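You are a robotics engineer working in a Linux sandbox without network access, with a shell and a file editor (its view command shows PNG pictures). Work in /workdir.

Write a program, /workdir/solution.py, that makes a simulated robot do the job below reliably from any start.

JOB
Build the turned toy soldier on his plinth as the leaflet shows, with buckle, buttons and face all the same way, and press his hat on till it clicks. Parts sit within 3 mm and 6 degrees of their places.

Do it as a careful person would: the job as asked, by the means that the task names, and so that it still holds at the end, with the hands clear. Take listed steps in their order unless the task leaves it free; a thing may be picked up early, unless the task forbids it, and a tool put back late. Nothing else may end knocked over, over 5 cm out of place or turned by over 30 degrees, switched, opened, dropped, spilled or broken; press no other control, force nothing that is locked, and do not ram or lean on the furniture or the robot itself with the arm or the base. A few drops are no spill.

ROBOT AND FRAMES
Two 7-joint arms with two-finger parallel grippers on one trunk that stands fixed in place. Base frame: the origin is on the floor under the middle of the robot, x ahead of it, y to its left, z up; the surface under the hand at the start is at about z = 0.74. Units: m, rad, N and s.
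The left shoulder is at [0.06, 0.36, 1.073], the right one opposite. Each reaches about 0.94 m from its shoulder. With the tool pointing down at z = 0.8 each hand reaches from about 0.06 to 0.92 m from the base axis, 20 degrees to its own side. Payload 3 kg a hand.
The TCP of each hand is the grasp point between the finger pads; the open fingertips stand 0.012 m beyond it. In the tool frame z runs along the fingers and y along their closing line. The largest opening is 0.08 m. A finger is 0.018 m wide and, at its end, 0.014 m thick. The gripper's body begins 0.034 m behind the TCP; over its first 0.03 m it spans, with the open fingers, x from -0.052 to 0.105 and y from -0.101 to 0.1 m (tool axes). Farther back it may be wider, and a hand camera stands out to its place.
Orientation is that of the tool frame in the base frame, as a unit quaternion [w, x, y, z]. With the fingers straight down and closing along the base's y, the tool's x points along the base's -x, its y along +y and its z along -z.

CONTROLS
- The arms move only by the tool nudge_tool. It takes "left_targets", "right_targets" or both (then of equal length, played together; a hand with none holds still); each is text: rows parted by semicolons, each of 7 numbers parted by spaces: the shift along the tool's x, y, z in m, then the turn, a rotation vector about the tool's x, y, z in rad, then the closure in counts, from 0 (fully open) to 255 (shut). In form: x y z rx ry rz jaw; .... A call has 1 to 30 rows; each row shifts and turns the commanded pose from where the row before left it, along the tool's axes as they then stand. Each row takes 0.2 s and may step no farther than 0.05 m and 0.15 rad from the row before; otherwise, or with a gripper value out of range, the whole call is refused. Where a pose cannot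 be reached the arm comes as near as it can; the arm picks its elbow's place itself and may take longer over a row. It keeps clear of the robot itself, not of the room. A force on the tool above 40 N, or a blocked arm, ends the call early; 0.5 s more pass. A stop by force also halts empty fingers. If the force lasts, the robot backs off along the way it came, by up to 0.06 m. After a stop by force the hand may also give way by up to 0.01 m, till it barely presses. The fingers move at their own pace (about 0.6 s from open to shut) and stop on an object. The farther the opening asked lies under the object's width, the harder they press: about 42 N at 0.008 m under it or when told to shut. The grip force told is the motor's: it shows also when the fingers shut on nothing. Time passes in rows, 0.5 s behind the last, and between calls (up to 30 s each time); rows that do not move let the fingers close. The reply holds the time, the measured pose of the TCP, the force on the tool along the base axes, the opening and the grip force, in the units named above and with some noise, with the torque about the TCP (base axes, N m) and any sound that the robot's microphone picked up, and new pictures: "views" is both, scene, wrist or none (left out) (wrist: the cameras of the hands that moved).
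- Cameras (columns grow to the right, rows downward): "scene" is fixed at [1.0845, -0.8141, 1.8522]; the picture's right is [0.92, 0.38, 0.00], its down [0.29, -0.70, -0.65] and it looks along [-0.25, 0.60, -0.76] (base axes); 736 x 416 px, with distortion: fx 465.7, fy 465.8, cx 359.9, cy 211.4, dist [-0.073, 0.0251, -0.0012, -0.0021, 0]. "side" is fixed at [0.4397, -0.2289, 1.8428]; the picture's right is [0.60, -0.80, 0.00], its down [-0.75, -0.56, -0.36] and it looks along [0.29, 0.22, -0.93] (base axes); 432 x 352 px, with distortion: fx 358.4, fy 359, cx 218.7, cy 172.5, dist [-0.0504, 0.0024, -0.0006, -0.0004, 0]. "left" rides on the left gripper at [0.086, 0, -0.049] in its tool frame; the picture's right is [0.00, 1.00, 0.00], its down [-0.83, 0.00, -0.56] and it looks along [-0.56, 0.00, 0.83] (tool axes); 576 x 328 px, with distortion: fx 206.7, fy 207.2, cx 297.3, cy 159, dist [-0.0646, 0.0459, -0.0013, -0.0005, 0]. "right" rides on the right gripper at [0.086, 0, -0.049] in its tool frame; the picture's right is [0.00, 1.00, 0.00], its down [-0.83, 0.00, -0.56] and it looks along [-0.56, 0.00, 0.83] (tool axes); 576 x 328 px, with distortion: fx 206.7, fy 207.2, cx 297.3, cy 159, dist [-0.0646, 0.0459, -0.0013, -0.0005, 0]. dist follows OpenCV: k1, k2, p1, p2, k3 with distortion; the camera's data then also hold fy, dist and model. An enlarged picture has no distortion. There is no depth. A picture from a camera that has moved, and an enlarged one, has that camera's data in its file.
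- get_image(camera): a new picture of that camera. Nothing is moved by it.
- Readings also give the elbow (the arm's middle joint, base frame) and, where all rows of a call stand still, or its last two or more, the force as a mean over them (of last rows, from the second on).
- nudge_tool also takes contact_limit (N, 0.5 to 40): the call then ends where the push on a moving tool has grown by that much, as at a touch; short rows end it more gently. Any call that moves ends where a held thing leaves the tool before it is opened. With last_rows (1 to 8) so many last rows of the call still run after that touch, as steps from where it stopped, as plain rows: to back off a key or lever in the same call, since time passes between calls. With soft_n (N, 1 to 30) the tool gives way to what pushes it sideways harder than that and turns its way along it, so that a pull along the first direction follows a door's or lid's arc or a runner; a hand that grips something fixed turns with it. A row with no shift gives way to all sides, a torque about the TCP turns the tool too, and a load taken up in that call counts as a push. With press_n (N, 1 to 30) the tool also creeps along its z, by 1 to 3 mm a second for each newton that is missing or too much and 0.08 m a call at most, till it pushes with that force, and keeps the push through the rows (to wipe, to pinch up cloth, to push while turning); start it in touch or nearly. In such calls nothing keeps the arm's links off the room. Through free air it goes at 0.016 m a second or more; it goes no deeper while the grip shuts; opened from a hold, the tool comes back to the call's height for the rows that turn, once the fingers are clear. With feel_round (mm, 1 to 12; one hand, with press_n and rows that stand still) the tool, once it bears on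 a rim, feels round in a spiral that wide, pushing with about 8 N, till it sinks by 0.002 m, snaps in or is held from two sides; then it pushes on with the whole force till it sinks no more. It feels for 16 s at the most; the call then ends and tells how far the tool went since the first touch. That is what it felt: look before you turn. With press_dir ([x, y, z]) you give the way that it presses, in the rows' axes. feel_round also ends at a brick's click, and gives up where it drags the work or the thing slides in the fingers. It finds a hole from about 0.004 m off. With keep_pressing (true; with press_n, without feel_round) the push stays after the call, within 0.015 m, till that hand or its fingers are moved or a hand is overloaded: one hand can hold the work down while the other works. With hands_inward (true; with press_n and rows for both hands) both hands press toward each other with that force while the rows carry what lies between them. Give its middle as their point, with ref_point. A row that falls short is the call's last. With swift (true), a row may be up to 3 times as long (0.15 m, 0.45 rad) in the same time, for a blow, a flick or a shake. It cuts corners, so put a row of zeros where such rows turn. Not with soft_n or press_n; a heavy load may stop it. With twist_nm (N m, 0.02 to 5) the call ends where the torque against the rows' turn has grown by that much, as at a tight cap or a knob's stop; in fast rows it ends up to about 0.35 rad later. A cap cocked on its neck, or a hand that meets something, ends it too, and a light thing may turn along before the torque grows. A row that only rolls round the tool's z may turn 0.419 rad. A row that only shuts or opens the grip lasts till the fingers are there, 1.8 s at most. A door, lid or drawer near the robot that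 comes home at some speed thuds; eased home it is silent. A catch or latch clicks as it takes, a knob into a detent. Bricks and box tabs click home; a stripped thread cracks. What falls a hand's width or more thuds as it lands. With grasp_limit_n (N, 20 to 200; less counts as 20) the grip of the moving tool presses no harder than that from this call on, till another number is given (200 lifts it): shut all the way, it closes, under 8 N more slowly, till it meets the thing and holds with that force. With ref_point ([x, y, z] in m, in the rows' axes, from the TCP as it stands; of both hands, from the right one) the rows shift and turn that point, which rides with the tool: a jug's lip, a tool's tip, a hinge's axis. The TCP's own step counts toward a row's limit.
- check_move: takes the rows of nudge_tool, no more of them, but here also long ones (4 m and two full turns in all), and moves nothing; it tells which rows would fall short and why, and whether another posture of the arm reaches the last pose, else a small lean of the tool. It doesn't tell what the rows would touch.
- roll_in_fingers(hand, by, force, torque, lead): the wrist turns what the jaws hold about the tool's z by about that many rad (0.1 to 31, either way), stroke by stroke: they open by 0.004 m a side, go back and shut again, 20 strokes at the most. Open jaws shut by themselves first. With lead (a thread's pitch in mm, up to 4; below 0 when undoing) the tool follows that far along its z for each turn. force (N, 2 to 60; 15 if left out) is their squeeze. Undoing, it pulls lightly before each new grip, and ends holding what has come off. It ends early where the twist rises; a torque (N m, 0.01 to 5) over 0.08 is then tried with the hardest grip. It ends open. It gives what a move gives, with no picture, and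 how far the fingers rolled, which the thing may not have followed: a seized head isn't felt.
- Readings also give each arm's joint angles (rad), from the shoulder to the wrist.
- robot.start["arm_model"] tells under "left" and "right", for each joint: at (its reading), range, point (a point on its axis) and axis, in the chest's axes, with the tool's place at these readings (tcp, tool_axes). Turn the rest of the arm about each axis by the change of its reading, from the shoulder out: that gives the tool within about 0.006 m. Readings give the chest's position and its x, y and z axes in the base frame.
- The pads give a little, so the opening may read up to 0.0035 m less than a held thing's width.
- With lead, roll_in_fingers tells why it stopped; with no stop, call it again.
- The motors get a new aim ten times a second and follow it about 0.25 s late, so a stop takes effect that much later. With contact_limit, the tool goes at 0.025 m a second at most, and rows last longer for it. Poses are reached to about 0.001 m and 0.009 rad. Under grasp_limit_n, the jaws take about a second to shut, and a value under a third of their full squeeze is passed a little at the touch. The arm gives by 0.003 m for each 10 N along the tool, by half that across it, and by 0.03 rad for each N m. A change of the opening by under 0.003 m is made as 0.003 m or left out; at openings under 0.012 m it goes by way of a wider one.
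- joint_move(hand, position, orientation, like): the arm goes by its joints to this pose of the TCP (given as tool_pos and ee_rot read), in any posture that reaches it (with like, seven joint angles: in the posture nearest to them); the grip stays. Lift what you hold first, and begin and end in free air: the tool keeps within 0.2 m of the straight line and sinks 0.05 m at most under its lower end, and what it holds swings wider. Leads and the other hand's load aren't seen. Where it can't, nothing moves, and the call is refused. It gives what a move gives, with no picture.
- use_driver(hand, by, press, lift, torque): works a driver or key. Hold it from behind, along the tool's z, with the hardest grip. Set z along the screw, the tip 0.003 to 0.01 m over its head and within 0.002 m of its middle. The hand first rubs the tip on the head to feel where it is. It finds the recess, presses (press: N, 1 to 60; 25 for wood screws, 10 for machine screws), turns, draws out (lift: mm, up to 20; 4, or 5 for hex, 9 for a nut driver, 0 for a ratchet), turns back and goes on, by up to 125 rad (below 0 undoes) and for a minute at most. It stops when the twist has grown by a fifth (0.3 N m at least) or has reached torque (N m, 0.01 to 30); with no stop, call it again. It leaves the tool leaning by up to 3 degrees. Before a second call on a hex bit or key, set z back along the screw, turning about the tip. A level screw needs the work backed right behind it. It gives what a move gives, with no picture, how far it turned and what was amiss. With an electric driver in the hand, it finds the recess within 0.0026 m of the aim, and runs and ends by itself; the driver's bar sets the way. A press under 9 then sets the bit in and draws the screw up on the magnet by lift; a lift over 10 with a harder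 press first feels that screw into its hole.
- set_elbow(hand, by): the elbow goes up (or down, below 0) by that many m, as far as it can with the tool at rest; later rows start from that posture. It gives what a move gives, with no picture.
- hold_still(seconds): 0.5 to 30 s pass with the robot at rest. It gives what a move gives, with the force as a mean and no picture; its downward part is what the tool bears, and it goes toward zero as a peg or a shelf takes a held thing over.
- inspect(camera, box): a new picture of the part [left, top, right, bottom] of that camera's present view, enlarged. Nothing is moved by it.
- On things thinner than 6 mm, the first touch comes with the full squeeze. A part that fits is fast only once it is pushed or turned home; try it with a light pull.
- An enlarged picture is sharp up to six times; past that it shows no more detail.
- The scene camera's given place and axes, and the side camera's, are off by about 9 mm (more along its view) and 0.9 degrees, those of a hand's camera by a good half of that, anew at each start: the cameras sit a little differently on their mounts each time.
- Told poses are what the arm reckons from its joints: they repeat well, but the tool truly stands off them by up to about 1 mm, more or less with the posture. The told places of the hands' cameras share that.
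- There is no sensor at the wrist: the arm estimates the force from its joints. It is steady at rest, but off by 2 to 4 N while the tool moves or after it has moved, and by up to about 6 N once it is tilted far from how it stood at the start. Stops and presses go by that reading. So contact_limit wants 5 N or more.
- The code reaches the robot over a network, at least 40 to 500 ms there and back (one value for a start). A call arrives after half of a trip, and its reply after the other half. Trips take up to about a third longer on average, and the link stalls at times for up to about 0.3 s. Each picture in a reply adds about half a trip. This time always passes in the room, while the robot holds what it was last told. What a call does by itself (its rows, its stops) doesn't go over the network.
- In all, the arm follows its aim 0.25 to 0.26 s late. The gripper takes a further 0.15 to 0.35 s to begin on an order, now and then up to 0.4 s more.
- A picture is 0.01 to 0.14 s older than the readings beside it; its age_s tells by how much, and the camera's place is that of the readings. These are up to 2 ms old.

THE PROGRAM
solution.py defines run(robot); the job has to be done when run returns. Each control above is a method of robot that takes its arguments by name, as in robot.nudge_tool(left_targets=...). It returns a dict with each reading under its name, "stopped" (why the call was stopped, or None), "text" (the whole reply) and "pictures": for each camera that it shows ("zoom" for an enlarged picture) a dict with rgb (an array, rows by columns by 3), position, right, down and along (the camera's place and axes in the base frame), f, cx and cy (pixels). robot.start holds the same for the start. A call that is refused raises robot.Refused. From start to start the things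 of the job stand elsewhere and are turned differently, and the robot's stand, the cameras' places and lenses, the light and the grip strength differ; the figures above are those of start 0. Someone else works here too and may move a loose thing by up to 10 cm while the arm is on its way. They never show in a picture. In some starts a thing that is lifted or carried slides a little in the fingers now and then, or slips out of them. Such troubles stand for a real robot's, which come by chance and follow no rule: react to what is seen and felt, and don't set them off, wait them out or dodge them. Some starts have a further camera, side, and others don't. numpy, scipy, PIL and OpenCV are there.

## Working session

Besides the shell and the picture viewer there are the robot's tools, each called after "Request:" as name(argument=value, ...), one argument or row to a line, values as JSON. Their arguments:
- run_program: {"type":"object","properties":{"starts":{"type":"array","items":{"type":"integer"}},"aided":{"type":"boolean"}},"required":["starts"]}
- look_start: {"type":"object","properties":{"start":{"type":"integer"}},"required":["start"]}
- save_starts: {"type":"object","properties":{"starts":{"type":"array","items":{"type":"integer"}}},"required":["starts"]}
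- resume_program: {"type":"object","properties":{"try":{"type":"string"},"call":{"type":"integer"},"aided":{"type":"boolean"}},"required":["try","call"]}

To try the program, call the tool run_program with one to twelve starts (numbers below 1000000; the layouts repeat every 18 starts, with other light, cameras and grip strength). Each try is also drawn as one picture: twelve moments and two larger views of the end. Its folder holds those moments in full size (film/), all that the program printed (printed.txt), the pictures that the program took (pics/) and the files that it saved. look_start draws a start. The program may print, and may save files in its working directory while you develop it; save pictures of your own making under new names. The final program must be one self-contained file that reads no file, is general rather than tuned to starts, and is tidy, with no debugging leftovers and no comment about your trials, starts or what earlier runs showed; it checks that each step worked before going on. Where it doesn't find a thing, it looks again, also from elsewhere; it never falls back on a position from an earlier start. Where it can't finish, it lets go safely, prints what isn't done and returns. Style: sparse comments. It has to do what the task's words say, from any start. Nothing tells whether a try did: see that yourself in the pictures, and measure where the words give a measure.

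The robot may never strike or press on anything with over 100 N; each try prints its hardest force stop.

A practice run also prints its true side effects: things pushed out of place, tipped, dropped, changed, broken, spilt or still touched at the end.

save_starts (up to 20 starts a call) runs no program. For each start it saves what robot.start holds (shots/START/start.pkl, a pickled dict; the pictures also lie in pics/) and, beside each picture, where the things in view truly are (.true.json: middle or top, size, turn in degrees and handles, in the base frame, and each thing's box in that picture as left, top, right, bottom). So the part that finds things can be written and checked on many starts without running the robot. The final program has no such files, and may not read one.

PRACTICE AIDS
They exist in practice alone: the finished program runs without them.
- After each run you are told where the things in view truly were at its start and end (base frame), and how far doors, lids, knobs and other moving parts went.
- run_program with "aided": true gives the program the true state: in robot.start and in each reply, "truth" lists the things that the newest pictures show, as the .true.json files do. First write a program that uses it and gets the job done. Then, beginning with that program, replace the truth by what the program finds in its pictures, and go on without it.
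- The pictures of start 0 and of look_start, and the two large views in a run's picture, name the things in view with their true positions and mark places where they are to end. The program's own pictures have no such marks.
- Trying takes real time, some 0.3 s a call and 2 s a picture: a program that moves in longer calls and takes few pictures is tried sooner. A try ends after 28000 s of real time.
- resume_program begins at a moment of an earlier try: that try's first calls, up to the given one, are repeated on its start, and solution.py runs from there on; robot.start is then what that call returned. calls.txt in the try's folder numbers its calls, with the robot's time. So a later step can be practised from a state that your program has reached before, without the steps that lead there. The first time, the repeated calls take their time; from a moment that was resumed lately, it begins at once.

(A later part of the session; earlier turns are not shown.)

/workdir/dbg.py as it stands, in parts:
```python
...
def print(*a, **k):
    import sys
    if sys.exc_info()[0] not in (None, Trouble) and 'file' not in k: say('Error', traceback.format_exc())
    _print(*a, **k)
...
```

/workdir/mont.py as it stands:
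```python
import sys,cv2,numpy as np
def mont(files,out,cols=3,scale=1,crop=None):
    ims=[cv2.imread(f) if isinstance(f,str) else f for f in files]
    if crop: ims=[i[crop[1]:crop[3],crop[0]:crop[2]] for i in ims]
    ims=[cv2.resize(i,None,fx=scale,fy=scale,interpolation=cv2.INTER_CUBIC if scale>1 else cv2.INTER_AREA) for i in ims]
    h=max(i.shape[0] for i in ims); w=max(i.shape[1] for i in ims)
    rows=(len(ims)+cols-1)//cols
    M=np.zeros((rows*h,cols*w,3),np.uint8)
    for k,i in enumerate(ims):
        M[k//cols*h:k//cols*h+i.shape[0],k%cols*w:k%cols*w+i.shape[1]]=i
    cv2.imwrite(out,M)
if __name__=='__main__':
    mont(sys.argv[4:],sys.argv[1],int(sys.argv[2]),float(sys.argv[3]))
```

View /workdir/runs/034_start127/film.png

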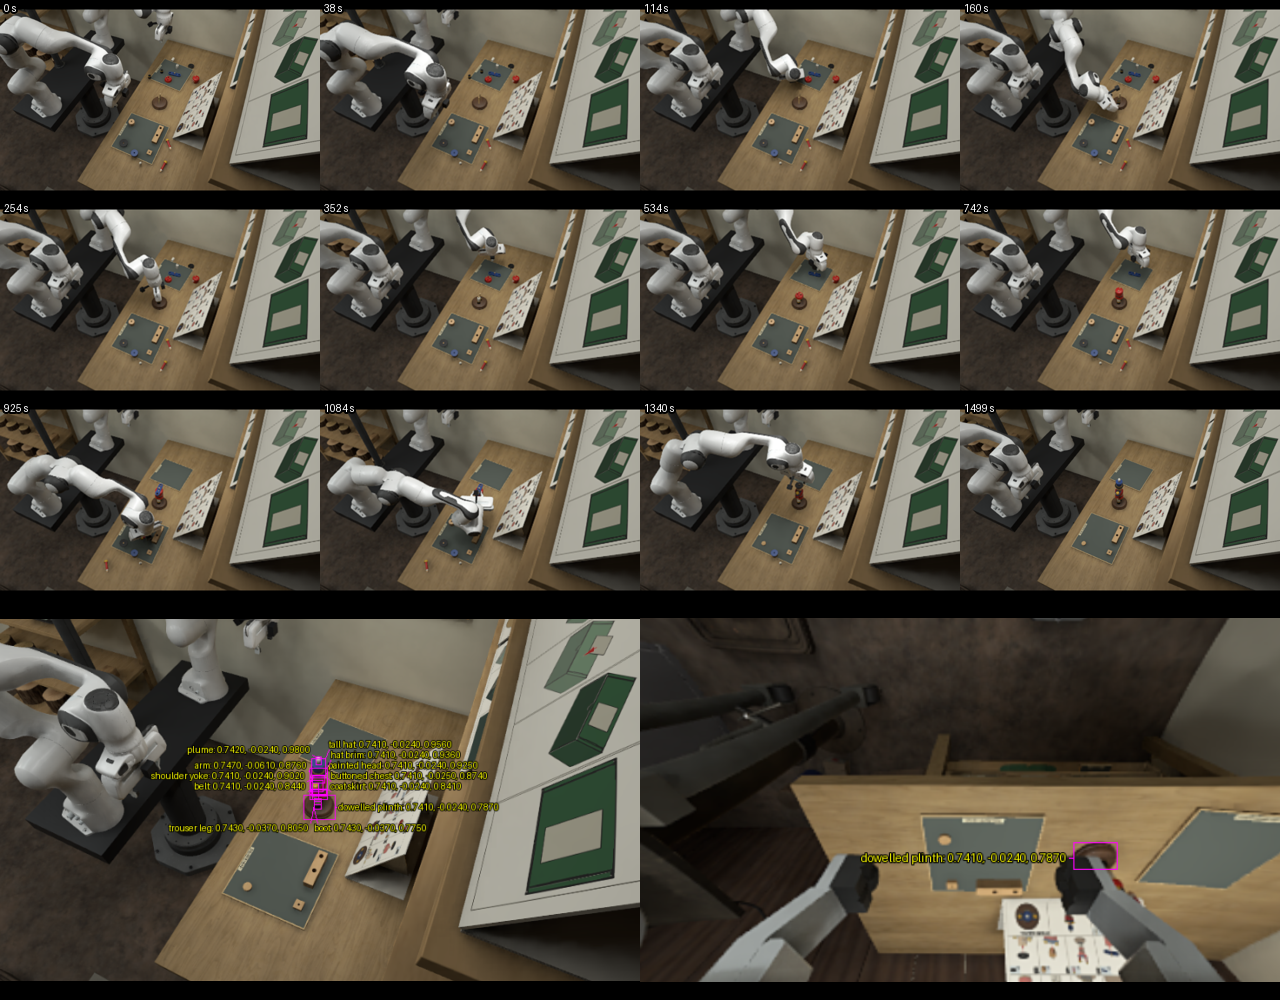

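```bash
cd /workdir && ls runs/034_start127 runs/034_start127/film && for s in 120 121 122 123 124 125 126 127 128 129; do echo "== $s: $(cat runs/034_start$s/printed.txt | tr '\n' '|')"; done; head -5 runs/034_start127/calls.txt | cut -c1-300; grep -c "" runs/034_start127/calls.txt
```

```text
runs/034_start127:
calls.txt
film
film.png
pics
printed.txt
solution.py

runs/034_start127/film:
00_0s.png
01_38s.png
02_114s.png
03_160s.png
04_254s.png
05_352s.png
06_534s.png
07_742s.png
08_925s.png
09_1084s.png
10_1340s.png
11_1499s.png
== 120: 
== 121: 
== 122: 
== 123: 
== 124: Looking again: the belt has moved|
== 125: Looking again: the arm has moved|
== 126: Looking again: the arm has moved|
== 127: Looking again: the part has slipped out of the fingers|
== 128: 
== 129: Looking again: the part has slipped out of the fingers|
1 1.2 s hold_still
2 2.5 s hold_still
3 5.2 s joint_move
4 7.6 s joint_move
5 10.8 s joint_move
912
```

Request:
run_program(
  starts=[130,131,132,133,134,135,136,137],
  aided=false,
)

```text
start 130: the program ran to its end; ended at 1285 s after 832 calls; force stops 0; side effects: none; picture: runs/035_start130/film.png
truly, at the start (base frame, m): dowelled plinth middle [0.728, 0.097, 0.787], turned 162.0 degrees; boot middle [0.698, 0.25, 0.762], turned 119.0 degrees; trouser leg middle [0.617, 0.377, 0.766], turned -5.0 degrees; boot middle [0.651, 0.527, 0.753], turned 110.0 degrees; trouser leg middle [0.622, 0.497, 0.751], turned -177.0 degrees; coat skirt middle [0.584, 0.246, 0.765], turned 151.0 degrees; belt middle [0.736, 0.402, 0.753], turned -4.0 degrees; buttoned chest middle [0.827, 0.229, 0.774], turned -37.0 degrees; shoulder yoke middle [0.818, 0.503, 0.757], turned 116.0 degrees; arm middle [0.874, -0.159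, 0.757], turned 171.0 degrees; arm middle [0.854, -0.061, 0.754], turned 156.0 degrees; painted head middle [0.61, -0.366, 0.765], turned 139.0 degrees; hat brim middle [0.665, -0.293, 0.759], turned -90.0 degrees; plume middle [0.723, -0.387, 0.747], turned 117.0 degrees; tall hat middle [0.828, -0.33, 0.766], turned -81.0 degrees; soldier body board middle [0.734, 0.342, 0.744], turned -90.0 degrees
truly, at the end (base frame, m): dowelled plinth middle [0.728, 0.097, 0.787], turned 162.0 degrees; boot middle [0.741, 0.094, 0.775], turned 153.0 degrees; trouser leg middle [0.741, 0.093, 0.805], turned -10.0 degrees; boot middle [0.715, 0.102, 0.775], turned -71.0 degrees; trouser leg middle [0.715, 0.102, 0.805], turned -176.0 degrees; coat skirt middle [0.727, 0.097, 0.841], turned 162.0 degrees; belt middle [0.727, 0.097, 0.844], turned -18.0 degrees; buttoned chest middle [0.728, 0.098, 0.874], turned -18.0 degrees; shoulder yoke middle [0.728, 0.098, 0.902], turned 160.0 degrees; arm middle [0.693, 0.11, 0.876], turned 132.0 degrees; arm middle [0.762, 0.086, 0.876], turned 172.0 degrees; painted head middle [0.728, 0.097, 0.925], turned -19.0 degrees; hat brim middle [0.728, 0.097, 0.936], turned -29.0 degrees; plume middle [0.728, 0.097, 0.98], turned 80.0 degrees; tall hat middle [0.728, 0.097, 0.956], turned -23.0 degrees

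start 131: the program ran to its end; ended at 1308 s after 806 calls; force stops 0; side effects: none; picture: runs/035_start131/film.png
truly, at the start (base frame, m): dowelled plinth middle [0.707, -0.02, 0.787], turned 158.0 degrees; boot middle [0.574, 0.195, 0.753], turned -12.0 degrees; trouser leg middle [0.861, 0.303, 0.766], turned -107.0 degrees; boot middle [0.624, 0.337, 0.762], turned 93.0 degrees; trouser leg middle [0.635, 0.397, 0.757], turned -94.0 degrees; coat skirt middle [0.6, 0.115, 0.765], turned 114.0 degrees; belt middle [0.758, 0.323, 0.753], turned -118.0 degrees; buttoned chest middle [0.827, 0.196, 0.774], turned 3.0 degrees; shoulder yoke middle [0.864, 0.399, 0.751], turned -153.0 degrees; arm middle [0.889, -0.33, 0.755], turned -79.0 degrees; arm middle [0.897, -0.371, 0.753], turned -122.0 degrees; painted head middle [0.566, -0.2, 0.765], turned 33.0 degrees; hat brim middle [0.674, -0.39, 0.759], turned -88.0 degrees; plume middle [0.787, -0.43, 0.768], turned 28.0 degrees; tall hat middle [0.787, -0.298, 0.766], turned 169.0 degrees; soldier head board middle [0.746, -0.303, 0.758], turned -88.0 degrees
truly, at the end (base frame, m): dowelled plinth middle [0.705, -0.02, 0.787], turned 157.0 degrees; boot middle [0.717, -0.025, 0.775], turned 90.0 degrees; trouser leg middle [0.718, -0.025, 0.805], turned 43.0 degrees; boot middle [0.692, -0.015, 0.775], turned -117.0 degrees; trouser leg middle [0.692, -0.015, 0.805], turned -146.0 degrees; coat skirt middle [0.705, -0.02, 0.841], turned 156.0 degrees; belt middle [0.705, -0.02, 0.844], turned -24.0 degrees; buttoned chest middle [0.705, -0.02, 0.874], turned -24.0 degrees; shoulder yoke middle [0.705, -0.021, 0.902], turned 156.0 degrees; arm middle [0.672, -0.006, 0.876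], turned 55.0 degrees; arm middle [0.738, -0.035, 0.876], turned -159.0 degrees; painted head middle [0.705, -0.021, 0.925], turned -24.0 degrees; hat brim middle [0.704, -0.021, 0.936], turned -73.0 degrees; plume middle [0.705, -0.021, 0.98], turned 69.0 degrees; tall hat middle [0.705, -0.021, 0.956], turned -176.0 degrees

start 132: the program ran to its end; ended at 1120 s after 809 calls; force stops 0; side effects: none; picture: runs/035_start132/film.png
truly, at the start (base frame, m): dowelled plinth middle [0.73, -0.081, 0.787], turned 126.0 degrees; boot middle [0.577, 0.147, 0.751], turned 94.0 degrees; trouser leg middle [0.774, 0.28, 0.766], turned 35.0 degrees; boot middle [0.644, 0.356, 0.753], turned -74.0 degrees; trouser leg middle [0.859, 0.244, 0.766], turned 1.0 degrees; coat skirt middle [0.652, 0.083, 0.768], turned -60.0 degrees; belt middle [0.743, 0.359, 0.744], turned 114.0 degrees; buttoned chest middle [0.862, 0.057, 0.77], turned -111.0 degrees; shoulder yoke middle [0.869, 0.341, 0.758], turned 94.0 degrees; arm middle [0.785, -0.256, 0.758], turned -150.0 degrees; arm middle [0.873, -0.246, 0.758], turned -178.0 degrees; painted head middle [0.687, -0.314, 0.774], turned -88.0 degrees; hat brim middle [0.683, -0.437, 0.759], turned -86.0 degrees; plume middle [0.71, -0.51, 0.759], turned -72.0 degrees; tall hat middle [0.755, -0.395, 0.766], turned 136.0 degrees; soldier body board middle [0.74, 0.203, 0.744], turned -90.0 degrees
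truly, at the end (base frame, m): dowelled plinth middle [0.728, -0.081, 0.787], turned 127.0 degrees; boot middle [0.736, -0.092, 0.775], turned -176.0 degrees; trouser leg middle [0.72, -0.07, 0.805], turned -49.0 degrees; boot middle [0.72, -0.07, 0.775], turned 118.0 degrees; trouser leg middle [0.736, -0.092, 0.805], turned -44.0 degrees; coat skirt middle [0.728, -0.081, 0.841], turned -53.0 degrees; belt middle [0.728, -0.08, 0.844], turned -53.0 degrees; buttoned chest middle [0.728, -0.081, 0.874], turned -53.0 degrees; shoulder yoke middle [0.728, -0.08, 0.902], turned 127.0 degrees; arm middle [0.75, -0.11, 0.876], turned -177.0 degrees; arm middle [0.706, -0.051, 0.876], turned 29.0 degrees; painted head middle [0.728, -0.08, 0.925], turned -53.0 degrees; hat brim middle [0.728, -0.079, 0.936], turned -18.0 degrees; plume middle [0.728, -0.08, 0.98], turned 4.0 degrees; tall hat middle [0.728, -0.08, 0.956], turned 161.0 degrees
Looking again: the leg has moved

start 133: the program ran to its end; ended at 2706 s after 1070 calls; force stops 0; side effects: none; picture: runs/035_start133/film.png
truly, at the start (base frame, m): dowelled plinth middle [0.672, -0.037, 0.787], turned -156.0 degrees; boot middle [0.575, 0.382, 0.753], turned 3.0 degrees; trouser leg middle [0.644, 0.297, 0.766], turned -121.0 degrees; boot middle [0.757, 0.414, 0.751], turned 167.0 degrees; trouser leg middle [0.752, 0.309, 0.766], turned -108.0 degrees; coat skirt middle [0.607, 0.217, 0.767], turned -168.0 degrees; belt middle [0.682, 0.396, 0.752], turned -82.0 degrees; buttoned chest middle [0.85, 0.11, 0.771], turned -140.0 degrees; shoulder yoke middle [0.863, 0.301, 0.76], turned -178.0 degrees; arm middle [0.908, -0.303, 0.748], turned 140.0 degrees; arm middle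 [0.828, -0.185, 0.757], turned -71.0 degrees; painted head middle [0.609, -0.226, 0.774], turned -123.0 degrees; hat brim middle [0.665, -0.393, 0.759], turned -90.0 degrees; plume middle [0.801, -0.461, 0.759], turned 161.0 degrees; tall hat middle [0.778, -0.362, 0.766], turned 97.0 degrees; soldier head board middle [0.74, -0.308, 0.758], turned -90.0 degrees
truly, at the end (base frame, m): dowelled plinth middle [0.67, -0.037, 0.787], turned -155.0 degrees; boot middle [0.658, -0.043, 0.775], turned -161.0 degrees; trouser leg middle [0.658, -0.043, 0.805], turned -124.0 degrees; boot middle [0.683, -0.031, 0.775], turned 49.0 degrees; trouser leg middle [0.683, -0.031, 0.805], turned -60.0 degrees; coat skirt middle [0.671, -0.037, 0.841], turned -156.0 degrees; belt middle [0.671, -0.036, 0.844], turned -156.0 degrees; buttoned chest middle [0.671, -0.036, 0.874], turned -156.0 degrees; shoulder yoke middle [0.67, -0.036, 0.902], turned -156.0 degrees; arm middle [0.703, -0.022, 0.876], turned -127.0 degrees; arm middle [0.636, -0.051, 0.876], turned -169.0 degrees; painted head middle [0.604, -0.225, 0.774], turned -122.0 degrees; hat brim middle [0.662, -0.392, 0.759], turned -89.0 degrees; plume middle [0.801, -0.461, 0.759], turned 161.0 degrees; tall hat middle [0.775, -0.36, 0.766], turned 98.0 degrees
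Looking again: the head is not where it was
Looking again: the head is not where it was
Looking again: the head is not where it was
Looking again: the head is not where it was
Looking again: the head is not where it was
Looking again: the head is not where it was
Looking again: the head is not where it was
Looking again: the head is not where it was
Looking again: the head is not where it was
Looking again: the head is not where it was
Looking again: the head is not where it was
Looking again: the head is not where it was
Looking again: the head is not where it was
Looking again: the head is not where it was
Not built in: head, brim, hat, plume

start 134: the program ran to its end; ended at 1463 s after 936 calls; force stops 0; side effects: none; picture: runs/035_start134/film.png
truly, at the start (base frame, m): dowelled plinth middle [0.646, 0.037, 0.787], turned 161.0 degrees; boot middle [0.567, 0.331, 0.753], turned 170.0 degrees; trouser leg middle [0.627, 0.475, 0.757], turned 178.0 degrees; boot middle [0.78, 0.455, 0.751], turned -178.0 degrees; trouser leg middle [0.747, 0.453, 0.751], turned -2.0 degrees; coat skirt middle [0.758, 0.189, 0.768], turned 19.0 degrees; belt middle [0.646, 0.313, 0.753], turned 140.0 degrees; buttoned chest middle [0.857, 0.16, 0.772], turned 67.0 degrees; shoulder yoke middle [0.865, 0.413, 0.76], turned -177.0 degrees; arm middle [0.882, -0.217, 0.754], turned 105.0 degrees; arm middle [0.887, -0.35, 0.756], turned -57.0 degrees; painted head middle [0.675, -0.189, 0.774], turned -170.0 degrees; hat brim middle [0.684, -0.38, 0.759], turned -78.0 degrees; plume middle [0.73, -0.268, 0.768], turned -149.0 degrees; tall hat middle [0.654, -0.312, 0.766], turned 7.0 degrees; soldier head board middle [0.74, -0.282, 0.758],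 turned -78.0 degrees
truly, at the end (base frame, m): dowelled plinth middle [0.648, 0.036, 0.787], turned 161.0 degrees; boot middle [0.66, 0.032, 0.775], turned -147.0 degrees; trouser leg middle [0.635, 0.04, 0.805], turned 114.0 degrees; boot middle [0.635, 0.041, 0.775], turned 79.0 degrees; trouser leg middle [0.661, 0.032, 0.805], turned 18.0 degrees; coat skirt middle [0.648, 0.036, 0.841], turned -18.0 degrees; belt middle [0.648, 0.036, 0.844], turned -18.0 degrees; buttoned chest middle [0.648, 0.036, 0.874], turned -18.0 degrees; shoulder yoke middle [0.647, 0.037, 0.902], turned 164.0 degrees; arm middle [0.612, 0.047, 0.876], turned 42.0 degrees; arm middle [0.682, 0.027, 0.876], turned -120.0 degrees; painted head middle [0.647, 0.037, 0.925], turned -16.0 degrees; hat brim middle [0.647, 0.037, 0.936], turned -52.0 degrees; plume middle [0.647, 0.037, 0.98], turned -91.0 degrees; tall hat middle [0.647, 0.037, 0.956], turned 69.0 degrees
Looking again: the hat has moved

start 135: the program ran to its end; ended at 1197 s after 836 calls; force stops 0; side effects: none; picture: runs/035_start135/film.png
truly, at the start (base frame, m): dowelled plinth middle [0.76, 0.068, 0.787], turned -28.0 degrees; boot middle [0.578, 0.413, 0.753], turned 68.0 degrees; trouser leg middle [0.632, 0.453, 0.766], turned -15.0 degrees; boot middle [0.714, 0.383, 0.762], turned 45.0 degrees; trouser leg middle [0.787, 0.507, 0.757], turned -113.0 degrees; coat skirt middle [0.75, 0.245, 0.768], turned 139.0 degrees; belt middle [0.648, 0.375, 0.753], turned 113.0 degrees; buttoned chest middle [0.863, 0.234, 0.774], turned 139.0 degrees; shoulder yoke middle [0.866, 0.388, 0.76], turned -59.0 degrees; arm middle [0.925, -0.215, 0.748], turned -160.0 degrees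; arm middle [0.788, -0.072, 0.748], turned -72.0 degrees; painted head middle [0.633, -0.274, 0.774], turned 122.0 degrees; hat brim middle [0.661, -0.341, 0.759], turned -81.0 degrees; plume middle [0.737, -0.349, 0.768], turned -150.0 degrees; tall hat middle [0.745, -0.249, 0.766], turned 54.0 degrees; soldier head board middle [0.721, -0.245, 0.758], turned -81.0 degrees
truly, at the end (base frame, m): dowelled plinth middle [0.761, 0.068, 0.787], turned -28.0 degrees; boot middle [0.749, 0.074, 0.775], turned -68.0 degrees; trouser leg middle [0.773, 0.062, 0.805], turned -72.0 degrees; boot middle [0.773, 0.062, 0.775], turned 129.0 degrees; trouser leg middle [0.75, 0.074, 0.805], turned -158.0 degrees; coat skirt middle [0.762, 0.068, 0.841], turned 153.0 degrees; belt middle [0.762, 0.069, 0.844], turned -27.0 degrees; buttoned chest middle [0.761, 0.069, 0.874], turned -27.0 degrees; shoulder yoke middle [0.761, 0.068, 0.902], turned -28.0 degrees; arm middle [0.728, 0.085, 0.876], turned -162.0 degrees; arm middle [0.793, 0.052, 0.876], turned -25.0 degrees; painted head middle [0.761, 0.068, 0.925], turned -28.0 degrees; hat brim middle [0.761, 0.069, 0.936], turned -27.0 degrees; plume middle [0.761, 0.068, 0.98], turned -88.0 degrees; tall hat middle [0.761, 0.068, 0.956], turned 136.0 degrees
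Looking again: the skirt is not where it was

start 136: the program ran to its end; ended at 1130 s after 803 calls; force stops 0; side effects: none; picture: runs/035_start136/film.png
truly, at the start (base frame, m): dowelled plinth middle [0.746, -0.127, 0.787], turned -30.0 degrees; boot middle [0.572, 0.048, 0.753], turned 124.0 degrees; trouser leg middle [0.618, 0.226, 0.766], turned 74.0 degrees; boot middle [0.798, 0.322, 0.753], turned -86.0 degrees; trouser leg middle [0.714, 0.303, 0.757], turned -109.0 degrees; coat skirt middle [0.651, 0.095, 0.768], turned 91.0 degrees; belt middle [0.713, 0.222, 0.753], turned -94.0 degrees; buttoned chest middle [0.881, 0.033, 0.772], turned 56.0 degrees; shoulder yoke middle [0.831, 0.177, 0.76], turned 72.0 degrees; arm middle [0.919, -0.393, 0.753], turned -82.0 degrees; arm middle [0.9, -0.5, 0.749], turned 178.0 degrees; painted head middle [0.58, -0.34, 0.765], turned -172.0 degrees; hat brim middle [0.674, -0.512, 0.759], turned -91.0 degrees; plume middle [0.702, -0.417, 0.768], turned -10.0 degrees; tall hat middle [0.747, -0.574, 0.763], turned 161.0 degrees; soldier body board middle [0.74, 0.153, 0.744], turned -90.0 degrees
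truly, at the end (base frame, m): dowelled plinth middle [0.746, -0.127, 0.787], turned -30.0 degrees; boot middle [0.757, -0.134, 0.775], turned -67.0 degrees; trouser leg middle [0.758, -0.134, 0.805], turned 55.0 degrees; boot middle [0.734, -0.12, 0.775], turned -174.0 degrees; trouser leg middle [0.734, -0.12, 0.805], turned 145.0 degrees; coat skirt middle [0.746, -0.127, 0.841], turned -29.0 degrees; belt middle [0.746, -0.127, 0.844], turned -29.0 degrees; buttoned chest middle [0.746, -0.127, 0.874], turned -29.0 degrees; shoulder yoke middle [0.747, -0.127, 0.902], turned 151.0 degrees; arm middle [0.779, -0.145, 0.876], turned 173.0 degrees; arm middle [0.715, -0.11, 0.876], turned 73.0 degrees; painted head middle [0.747, -0.127, 0.925], turned -28.0 degrees; hat brim middle [0.747, -0.128, 0.936], turned -58.0 degrees; plume middle [0.747, -0.128, 0.98], turned 49.0 degrees; tall hat middle [0.747, -0.127, 0.956], turned -166.0 degrees

start 137: the program ran to its end; ended at 1440 s after 822 calls; force stops 0; side effects: none; picture: runs/035_start137/film.png
truly, at the start (base frame, m): dowelled plinth middle [0.674, -0.077, 0.787], turned -53.0 degrees; boot middle [0.576, 0.126, 0.751], turned -89.0 degrees; trouser leg middle [0.738, 0.34, 0.751], turned 171.0 degrees; boot middle [0.639, 0.371, 0.753], turned -163.0 degrees; trouser leg middle [0.67, 0.24, 0.766], turned 14.0 degrees; coat skirt middle [0.7, 0.098, 0.768], turned 108.0 degrees; belt middle [0.614, 0.252, 0.753], turned -92.0 degrees; buttoned chest middle [0.844, 0.133, 0.774], turned -105.0 degrees; shoulder yoke middle [0.858, 0.234, 0.76], turned -107.0 degrees; arm middle [0.794, -0.217, 0.754], turned 20.0 degrees; arm middle [0.779, -0.299, 0.757], turned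 -93.0 degrees; painted head middle [0.584, -0.382, 0.77], turned -98.0 degrees; hat brim middle [0.665, -0.443, 0.759], turned -90.0 degrees; plume middle [0.768, -0.382, 0.768], turned -7.0 degrees; tall hat middle [0.694, -0.515, 0.757], turned -90.0 degrees; soldier head board middle [0.74, -0.358, 0.758], turned -90.0 degrees
truly, at the end (base frame, m): dowelled plinth middle [0.676, -0.079, 0.787], turned -52.0 degrees; boot middle [0.684, -0.089, 0.775], turned -45.0 degrees; trouser leg middle [0.667, -0.068, 0.805], turned 74.0 degrees; boot middle [0.667, -0.068, 0.775], turned -16.0 degrees; trouser leg middle [0.684, -0.089, 0.805], turned -58.0 degrees; coat skirt middle [0.676, -0.079, 0.841], turned 128.0 degrees; belt middle [0.676, -0.079, 0.844], turned -52.0 degrees; buttoned chest middle [0.676, -0.079, 0.874], turned -52.0 degrees; shoulder yoke middle [0.676, -0.079, 0.902], turned 128.0 degrees; arm middle [0.698, -0.107, 0.876], turned -171.0 degrees; arm middle [0.654, -0.05, 0.876], turned -169.0 degrees; painted head middle [0.676, -0.079, 0.925], turned -51.0 degrees; hat brim middle [0.676, -0.079, 0.936], turned -18.0 degrees; plume middle [0.676, -0.079, 0.98], turned 0.0 degrees; tall hat middle [0.676, -0.079, 0.956], turned -33.0 degrees
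Looking again: the skirt has moved
```

View /workdir/runs/035_start133/film.png

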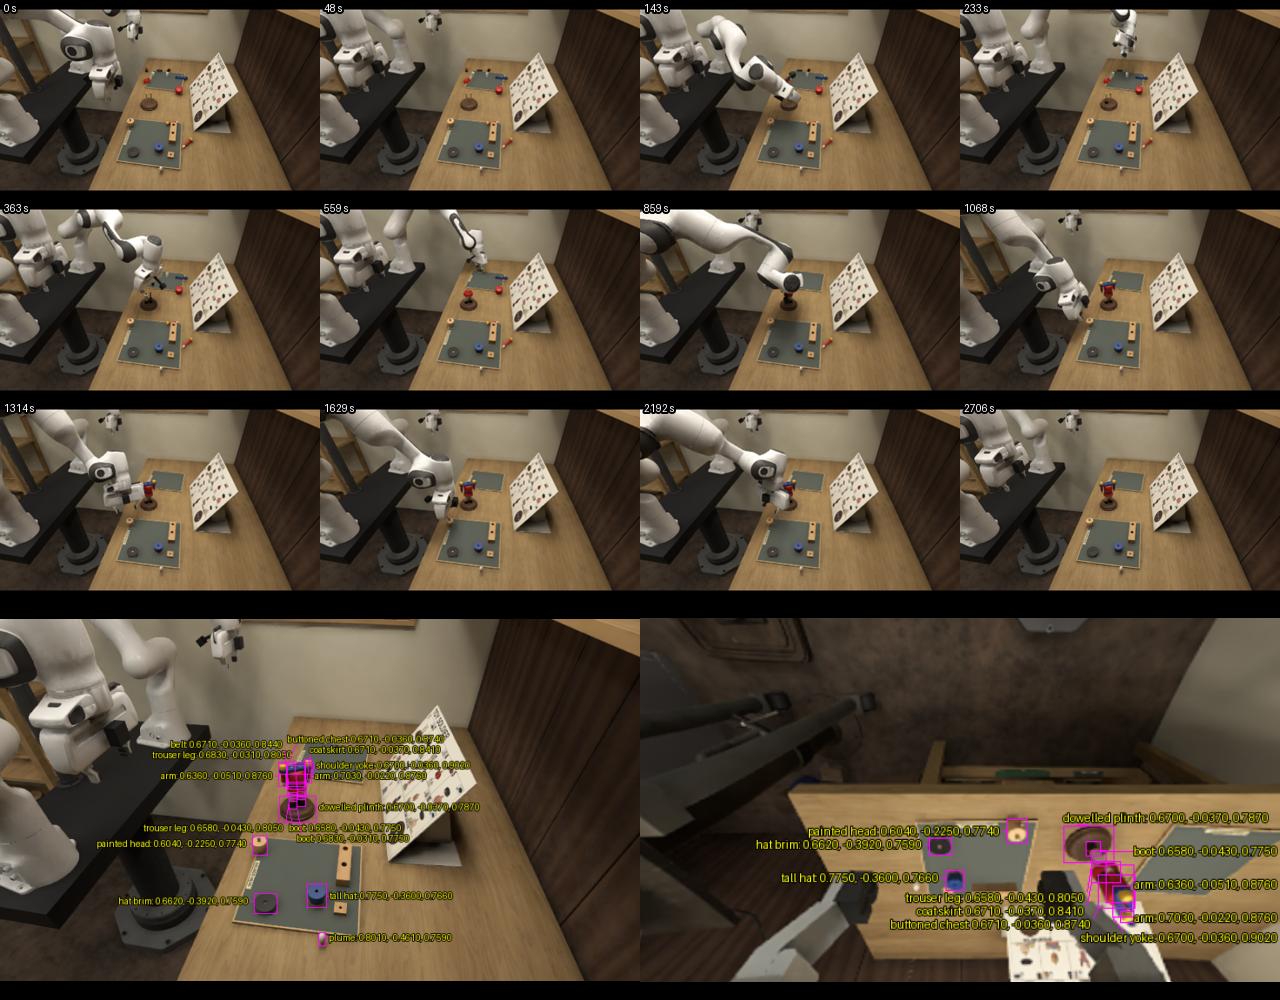

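```bash
cd /workdir && ls runs/035_start133/pics | wc -l && ls runs/035_start133/pics | tail -20; grep -n "" runs/035_start133/calls.txt | sed -n 590,700p | awk '{printf "%s %s %s | ", $1, $2, $4}'; echo; cat dbg.py; cat rs.py; cat lv.py
```

```text
688
972_zoom.json
972_zoom.png
973_zoom.json
973_zoom.png
977_zoom.json
977_zoom.png
981_zoom.json
981_zoom.png
985_zoom.json
985_zoom.png
993_zoom.json
993_zoom.png
994_zoom.json
994_zoom.png
997_zoom.json
997_zoom.png
998_zoom.json
998_zoom.png
999_zoom.json
999_zoom.png
590:590 1036.5 joint_move | 591:591 1038.0 hold_still | 592:592 1038.4 inspect | 593:593 1068.0 joint_move | 594:594 1069.4 hold_still | 595:595 1069.8 inspect | 596:596 1101.4 hold_still | 597:597 1103.2 joint_move | 598:598 1106.3 joint_move | 599:599 1107.8 hold_still | 600:600 1108.1 inspect | 601:601 1108.7 inspect | 602:602 1110.4 joint_move | 603:603 1111.8 hold_still | 604:604 1112.2 inspect | 605:605 1112.8 inspect | 606:606 1113.3 inspect | 607:607 1113.9 inspect | 608:608 1117.6 joint_move | 609:609 1120.2 joint_move | 610:610 1122.7 joint_move | 611:611 1124.1 hold_still | 612:612 1124.5 inspect | 613:613 1125.0 inspect | 614:614 1126.7 joint_move | 615:615 1128.1 hold_still | 616:616 1128.5 inspect | 617:617 1129.0 inspect | 618:618 1129.6 inspect | 619:619 1130.2 inspect | 620:620 1141.5 joint_move | 621:621 1144.6 joint_move | 622:622 1145.9 hold_still | 623:623 1146.3 inspect | 624:624 1151.2 joint_move | 625:625 1154.0 joint_move | 626:626 1155.5 hold_still | 627:627 1155.8 inspect | 628:628 1182.5 joint_move | 629:629 1184.9 joint_move | 630:630 1187.2 joint_move | 631:631 1189.6 joint_move | 632:632 1191.0 hold_still | 633:633 1191.4 inspect | 634:634 1223.0 hold_still | 635:635 1225.8 joint_move | 636:636 1227.2 hold_still | 637:637 1227.5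 inspect | 638:638 1228.1 inspect | 639:639 1230.8 joint_move | 640:640 1232.2 hold_still | 641:641 1232.7 inspect | 642:642 1233.2 inspect | 643:643 1233.8 inspect | 644:644 1234.4 inspect | 645:645 1237.8 joint_move | 646:646 1240.6 joint_move | 647:647 1242.1 hold_still | 648:648 1242.5 inspect | 649:649 1243.2 inspect | 650:650 1245.8 joint_move | 651:651 1247.2 hold_still | 652:652 1247.6 inspect | 653:653 1248.2 inspect | 654:654 1248.8 inspect | 655:655 1249.4 inspect | 656:656 1262.7 joint_move | 657:657 1266.0 joint_move | 658:658 1267.4 hold_still | 659:659 1267.8 inspect | 660:660 1272.9 joint_move | 661:661 1275.7 joint_move | 662:662 1277.1 hold_still | 663:663 1277.5 inspect | 664:664 1305.2 joint_move | 665:665 1307.7 joint_move | 666:666 1310.1 joint_move | 667:667 1312.6 joint_move | 668:668 1314.0 hold_still | 669:669 1314.4 inspect | 670:670 1346.0 hold_still | 671:671 1348.8 joint_move | 672:672 1350.3 hold_still | 673:673 1350.6 inspect | 674:674 1351.2 inspect | 675:675 1353.2 joint_move | 676:676 1354.6 hold_still | 677:677 1355.0 inspect | 678:678 1355.5 inspect | 679:679 1356.0 inspect | 680:680 1356.7 inspect | 681:681 1359.6 joint_move | 682:682 1363.6 joint_move | 683:683 1365.0 hold_still | 684:684 1365.5 inspect | 685:685 1366.0 inspect | 686:686 1368.7 joint_move | 687:687 1370.1 hold_still | 688:688 1370.5 inspect | 689:689 1371.0 inspect | 690:690 1371.6 inspect | 691:691 1372.1 inspect | 692:692 1385.2 joint_move | 693:693 1388.5 joint_move | 694:694 1389.9 hold_still | 695:695 1390.3 inspect | 696:696 1395.3 joint_move | 697:697 1398.1 joint_move | 698:698 1399.5 hold_still | 699:699 1399.8 inspect | 700:700 1427.6 joint_move | 


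# ================= development only
import pickle, time, traceback
np.set_printoptions(precision=1, suppress=True, linewidth=200)
ALL = []; LOG = []; VIEWS = []; NOTE = open('log.txt', 'w'); CLOCK = [0.0]
def say(*a):
    print(f'{CLOCK[0]:6.1f}', *a, file=NOTE, flush=True)
def _wrap(owner, name, after=None, before=None):
    f = getattr(owner, name) if isinstance(owner, type) else owner[name]
    def g(*a, **k):
        if before: before(*a, **k)
        r = f(*a, **k)
        if after: after(r, *a, **k)
        return r
    setattr(owner, name, g) if isinstance(owner, type) else owner.__setitem__(name, g)
def _blk(v):
    out = []
    for sh, T in v.blockers:
        n = [k for k, s in SHAPES.items() if s is sh] or (['rack'] if sh is RACK else [round(2e3 * (abs(sh.solids[0].frame[1, 3]) - 0.007))])
        out.append((n[0], T))
    return out
def _pic(v, h, *a, **k):
    v.n = len(VIEWS); ALL[:] = ALL[-6:] + [v]; VIEWS.append(dict(jpg=cv2.imencode('.png', v.rgb)[1], f=v.f, c=v.centre, camera=v.camera, tool=v.tool, wood=v.wood, blk=_blk(v), h=h.name, q=h.q, t=CLOCK[0]))
_wrap(Hand, 'picture', _pic)
def _note(h, reply):
    h.force = np.array(reply[h.name + '_wrist_force']); CLOCK[0] = reply['clock']; r = reply['stopped']
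    if r: say('  STOP', h.name, r[:90])
    for line in reply['text'].splitlines():
        if any(w in line.lower() for w in ('click', 'thud', 'sound', 'heard', 'short')) and CLOCK[0] > 0: say('  TEXT', line[:200])
_wrap(Hand, 'note', before=_note)
def _delta(T, T0, axes=np.eye(3)): return f'd {axes.T @ (T[:3,3]-T0[:3,3])*1e3} r {axes.T @ rotvec(T[:3,:3]@T0[:3,:3].T)/DEG}'
def _meas(r, th, views, doubt, slack=0, axes=np.eye(3), *a):
    ns = [getattr(v, 'n', None) or [u.n for u in ALL if u.rgb is v.rgb][0] for v in views]
    LOG.append(('measure', th.kind if th.kind in KINDS else th.shape.spec, ns, th.T, r[0], r[1]))
    m = pose(th.shape.middle)
    say('  measure', len(LOG) - 1, th.kind, ns, f'{r[1]:.2f}', _delta(r[0] @ m, (th.T if th.kind in KINDS else np.eye(4)) @ m, axes))
QUIET = [0]
_wrap(globals(), 'measure', lambda *a, **k: QUIET[0] or _meas(*a, **k))
def _held(r, th, view, usual):
    QUIET[0] = 0; LOG.append(('held', th.kind, [view.n], th.T, r[0], r[1])); m = pose(th.shape.middle)
    say('  held', len(LOG) - 1, th.kind, [view.n], f'{r[1]:.2f}', _delta(r[0] @ m, th.T @ m, view.tool[:3, :3]))
_wrap(globals(), 'measure_held', _held, lambda *a: QUIET.__setitem__(0, 1))
class Spy:
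    def __init__(self, robot): self.robot = robot
    def __getattr__(self, n): return getattr(self.robot, n)
    def joint_move(self, **k):
        h = [h for h in JOB[0].hands if h.name == k['hand']][0]; q0 = h.q
        try: r = self.robot.joint_move(**k)
        except self.robot.Refused as e:
            say('REFUSED', str(e)[:100], k['hand'], q0.round(2).tolist(), np.round(k['like'], 2).tolist(), np.round(k['position'], 3).tolist()); raise
        q = np.array(r[k['hand'] + '_joint angles'])
        if abs(q - k['like']).max() > .12 or r['stopped']: say('  ASTRAY', k['hand'], q0.round(2).tolist(), np.round(k['like'], 2).tolist(), q.round(2).tolist(), r[k['hand'] + '_tool_pos'])
        return r
def _route(r, h, goal): len(r) > 1 and say('  route', len(r), f'{time.process_time() - CPU[0]:.1f}s', bool(h.load), [(T[:3, 3] * 1e3).round().tolist() for T in h.chain.forward(np.r_[[h.q], r])[0]])
CPU = [0]
_wrap(Hand, 'route', _route, lambda *a: CPU.__setitem__(0, time.process_time()))
_print = print
def print(*a, **k):
    import sys
    if sys.exc_info()[0] not in (None, Trouble) and 'file' not in k: say('Error', traceback.format_exc())
    _print(*a, **k)
def _pin(r, th, views, *a):
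    LOG.append(('pin', th.kind, [v.n for v in views], th.T, r.T, r.score))
    say('  pin', len(LOG) - 1, th.kind, [v.n for v in views], f'{r.score:.2f}', *((r.middle * 1e3, f'tilt {angle_between(r.T[:3,2],UP)/DEG:.1f} yaw {heading(r.T[:3,0])/DEG:.1f}') if r.T is not None else ()))
_wrap(globals(), 'pin_down', _pin)
def _glide(r, h, *goals, **k):
    if 'contact_limit' in k or 'press_n' in k :
        say('  glide', k or '', 'tcp', h.tcp[:3, 3] * 1e3, 'miss', _delta(h.tcp, goals[-1]), 'F', h.force, f'w {h.width*1e3:.1f}')
_wrap(Hand, 'glide', _glide)
def _home(r, h, goal, point=np.zeros(3)): say('  homed', (apply(h.tcp, point) - apply(goal, point)) * 1e3, 'F', h.force)
_wrap(Hand, 'home_in', _home)
def _plan(r, h, th, *a):
    say('PLAN', h.name, th.kind, None if r is None else f'cost {r.cost:.2f} rough {r.rough} w {r.grips.width*1e3:.0f} open {r.opening*1e3:.0f} toolz {(th.T@r.take)[:3,2].round(2).tolist()} -> {(r.end@r.grip)[:3,2].round(2).tolist()} end {r.end[:3,3]*1e3}')
_wrap(globals(), 'plan_step', _plan); _wrap(globals(), 'plan_shift', _plan)
for _n in [n for n in vars(Job) if not n.startswith('_') and n not in ('use', 'built', 'loose', 'seat', 'shift_stack', 'stack', 'nearest_hand', 'builder', 'over_seat', 'close_in', 'lift', 'keep_to', 'locate_stack', 'check_hold', 'build', 'height', 'lower')]:
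    _wrap(Job, _n, before=lambda *a, _n=_n, **k: say(_n, *[x.kind for x in a if hasattr(x, 'kind')]))
def _stock(r, job, *a):
    say('  wall', job.room.wall, *[f'\n      {t.kind} {t.score:.2f} {t.middle*1e3} tilt {angle_between(t.T[:3,2],UP)/DEG:.0f}' for t in job.room.things if not t.built or t.kind == 'plinth'])
_wrap(Job, 'take_stock', _stock)
JOB = []
def _asm(r, a, things, shown): a.spec = [(t.kind, t.T.copy(), t in shown) for t in things]
_wrap(Assembly, '__init__', _asm)
_wrap(globals(), 'seat_error', lambda r, th, seat: say(f'  seat error {th.kind} {r[0]*1e3:.1f} {r[1]*1e3:.1f} {r[2]/DEG:.1f}') if r[0] < .02 else 0)
_wrap(globals(), 'plan_onward', lambda r, h, *a: say('ONWARD', r and (r.cost, r.end[:3, 3] * 1e3)))
def _open(r, h, w, **k): say(f'  open {w*1e3:.0f} -> {h.width*1e3:.1f}') if w < .079 else 0
_wrap(Hand, 'open_to', _open)
_wrap(Job, '__init__', lambda r, j, robot: JOB.append(j))
def _trouble(self, *a):
    say('TROUBLE', *a); Exception.__init__(self, *a)
Trouble.__init__ = _trouble
_run = run
def run(robot):
    t0 = time.time(); c0 = time.process_time()
    try:
        _run(Spy(robot))
    except Exception:
        say(traceback.format_exc()); print(traceback.format_exc()[-300:])
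    finally:
        print(f'done {JOB[0].done} clock {CLOCK[0]:.0f} real {time.time()-t0:.0f} cpu {time.process_time()-c0:.0f} views {len(VIEWS)}')
        pickle.dump(dict(log=LOG, views=VIEWS, things=[(t.kind, t.T, t.built, t.berth) for t in JOB[0].room.things], mounts=[h.mount for h in JOB[0].hands]), open('dbg.pkl', 'wb'))
_wrap(globals(), 'measure_spin', lambda r, th, v: (QUIET.__setitem__(0, 0), LOG.append(('spin', th.kind, [[u.n for u in ALL if u.rgb is v[0].rgb][0]], th.T, th.T @ pose(R=rot_z(r[0])), r[1])), say(f'  spin {len(LOG) - 1} {th.kind} {r[0]/DEG:.1f} share {r[1]:.2f} yaw {heading(th.T[:3,0])/DEG + r[0]/DEG:.1f}')), lambda *a: QUIET.__setitem__(0, 1))
_wrap(Job, 'face_error', lambda r, *a: say(f'  FACE {r/DEG:.1f}'))
_wrap(globals(), 'refitted', lambda r, th, v: say(f'  refit {th.kind} {len(v)} {r.score:.2f}', _delta(r.T, th.T)) if len(v) < 6 else 0)
# development: appends a harness that resumes from a stored state
import sys
run, body = sys.argv[1], sys.argv[2]
open('/workdir/solution.py','a').write(f'''
def _run(robot):
    import types
    d = pickle.load(open('/workdir/runs/{run}/dbg.pkl', 'rb')); s = pickle.load(open('/workdir/shots/{run.split("start")[1]}/start.pkl', 'rb'))
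    now = robot.hold_still(seconds=0.5)
    robot.start = {{**s, **{{k: v for k, v in now.items() if k != 'pictures'}}}}
    job = Job(robot); room = job.room
    room.wall = float([l for l in open('/workdir/runs/{run}/log.txt') if ' wall ' in l][0].split()[2])
    room.top = np.array([(.53, room.wall), (.53, room.wall - 1.33), (1.04, room.wall - 1.33), (1.04, room.wall)]); room.brink = room.wall - 1.43
    room.things = [Thing(k, T, built=b, berth=be) for k, T, b, be in d['things']]
    for h, m in zip(job.hands, d['mounts']):
        h.mount = m; h.wood = [u['wood'] for u in d['views'] if u['h'] == h.name and u['wood'] is not None][0]
    for h, o in zip(job.hands, job.hands[::-1]):
        q = h.chain.solve(pose((0.37, 0.34 * h.side, 1.07), DOWN)[None], np.array([[0.3,0.3,0,2,0,0.8,0.3]]))[0]
        o.partner = arm_balls(h.chain, q)[0][0]
        h.parked = np.linalg.norm(h.tcp[:3, 3] - (0.37, 0.34 * h.side, 1.07)) < .01
''' + ''.join('    ' + l + '\n' for l in body.split(';;')))
from dev import *
def load(run):
    d=pickle.load(open(glob.glob(f'/workdir/runs/{run}/dbg.pkl')[0],'rb')); return d
def view(d,n):
    r=d['views'][n]
    blk=[((RACK if k=='rack' else SHAPES[k] if isinstance(k,str) else fingers_shape(k)),T) for k,T in r['blk']]
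    v=View(cv2.imdecode(r['jpg'],1),r['f'],r['c'],r['camera'],blk,[u['wood'] for u in d['views'] if u['h']==r['h'] and u['wood'] is not None][0],r['tool']); v.n=n; v.h=r['h']; v.q=r['q']; return v
def asm(spec):
    th=[Thing(k,T) for k,T,s in spec]; return Assembly(th,[t for t,(k,T,s) in zip(th,spec) if s])
if __name__=='__main__':
    d=load(sys.argv[1]); ims=[]
    for a in sys.argv[2:]:
        if a[0]=='v': ims.append(overlay(view(d,int(a[1:])),[])); continue
        typ,kind,ns,T0,T,sc=d['log'][int(a)]
        for n in ns[-int(os.environ.get('N',3)):]:
            im=overlay(view(d,n),[(SHAPES[kind] if isinstance(kind,str) else asm(kind),T)] if T is not None else [],n=int(os.environ.get('P',150))); cv2.putText(im,f'{a} v{n} {sc:.2f}',(5,20),0,.6,(255,255,255),2); ims.append(im)
    mont(ims,'v/o.png',int(os.environ.get('C',3)),float(os.environ.get('S',.75)))
```

```bash
cd /workdir && cat dev.py | head -60; python3 - <<'E'
import cv2, numpy as np
ims=[]
for n in (588,592,595,623,627,633,659,663,669):
    im=cv2.imread(f'runs/035_start133/pics/{n}_zoom.png')
    if im is None: print('none',n); continue
    print(n,im.shape)
    im=cv2.resize(im,(576,328)); cv2.putText(im,str(n),(5,20),0,.7,(255,255,255),2); ims.append(im)
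while len(ims)%3: ims.append(0*ims[0])
cv2.imwrite('v/o.png',np.vstack([np.hstack(ims[i:i+3]) for i in range(0,len(ims),3)]))
E
sed -n 570,592p runs/035_start133/calls.txt | tr '\n' '|'
```

```text
import pickle,sys,glob,json,os,time,re
for _f in sorted(glob.glob('/workdir/src/*.py')): exec(compile(open(_f).read(),_f,'exec'))
from mont import mont
np.set_printoptions(precision=2,suppress=True,linewidth=170)
KIND={'dowelled plinth':'plinth','boot':'boot','trouser leg':'leg','coat skirt':'skirt','belt':'belt','buttoned chest':'chest','shoulder yoke':'yoke','arm':'arm','painted head':'head','hat brim':'brim','tall hat':'hat','plume':'plume','soldier head board':'head board','soldier body board':'body board'}
def truth(s):
    seen={}
    for f in glob.glob(f'/workdir/shots/{s%18}/pics/*.true.json'):
        for t in json.load(open(f))['things']: seen[(t['name'],tuple(t['centre']))]=dict(t,kind=KIND[t['name']])
    return list(seen.values())
def truepose(t):
    R=rot_z(t['yaw']*DEG)@rot_x(t['tilt']*DEG); return pose(np.array(t['centre'])-R@[0,0,t['size'][2]/2],R)
def overlay(v,items,sc=1,gamma=.7,n=300):
    im=cv2.resize(v.rgb[...,::-1],None,fx=sc,fy=sc,interpolation=cv2.INTER_CUBIC); im=(255*(im/255.)**gamma).astype(np.uint8)
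    for sh,T in items:
        p,t,w=outline(v,sh,T,n)
        for q,k in zip((v.project(apply(T,p))+.5)*sc-.5,w): cv2.circle(im,tuple((q*16).astype(int)),10,(0,255,0) if k==1 else (255,255,0),-1,cv2.LINE_AA,4)
    return im
SURV={int(d.split('start')[-1]):d for d in glob.glob('/workdir/runs/01[12]_start*') if os.path.exists(d+'/data.pkl')}
def survey_views(s):
    L=pickle.load(open(SURV[s]+'/data.pkl','rb')); M=pickle.load(open('/workdir/mounts.pkl','rb'))[s]; out=[]
    for l in L:
        if l['tag']!='finger':
            v=View(l['rgb'],l['f'],l['c'],l['tool']@M[l['h']],[(fingers_shape(80),l['tool'])]); v.tag=l['tag']; v.h=l['h']; v.tool=l['tool']; out.append(v)
    for h in('left','right'):
        w=table_tint([v for v in out if v.h==h and v.tag=='wide'][0])
        for v in out:
            if v.h==h: v.wood=w
    return out
none 588
none 592
none 595
none 623
none 627
none 633
659 (326, 576, 3)
none 663
none 669
570 994.7 s nudge_tool|571 997.2 s nudge_tool|572 1003.5 s nudge_tool|573 1004.9 s hold_still|574 1005.3 s inspect|575 1008.5 s nudge_tool|576 1010.2 s nudge_tool|577 1011.9 s nudge_tool|578 1013.8 s nudge_tool|579 1015.7 s joint_move|580 1017.2 s joint_move|581 1019.7 s joint_move|582 1021.1 s hold_still|583 1021.4 s inspect|584 1022.1 s inspect|585 1025.1 s joint_move|586 1026.9 s joint_move|587 1028.3 s hold_still|588 1028.7 s inspect|589 1033.8 s joint_move|590 1036.5 s joint_move|591 1038.0 s hold_still|592 1038.4 s inspect|[ WARN:0@0.009] global loadsave.cpp:275 findDecoder imread_('runs/035_start133/pics/588_zoom.png'): can't open/read file: check file path/integrity
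[ WARN:0@0.009] global loadsave.cpp:275 findDecoder imread_('runs/035_start133/pics/592_zoom.png'): can't open/read file: check file path/integrity
[ WARN:0@0.009] global loadsave.cpp:275 findDecoder imread_('runs/035_start133/pics/595_zoom.png'): can't open/read file: check file path/integrity
[ WARN:0@0.009] global loadsave.cpp:275 findDecoder imread_('runs/035_start133/pics/623_zoom.png'): can't open/read file: check file path/integrity
[ WARN:0@0.009] global loadsave.cpp:275 findDecoder imread_('runs/035_start133/pics/627_zoom.png'): can't open/read file: check file path/integrity
[ WARN:0@0.009] global loadsave.cpp:275 findDecoder imread_('runs/035_start133/pics/633_zoom.png'): can't open/read file: check file path/integrity
[ WARN:0@0.018] global loadsave.cpp:275 findDecoder imread_('runs/035_start133/pics/663_zoom.png'): can't open/read file: check file path/integrity
[ WARN:0@0.018] global loadsave.cpp:275 findDecoder imread_('runs/035_start133/pics/669_zoom.png'): can't open/read file: check file path/integrity
```

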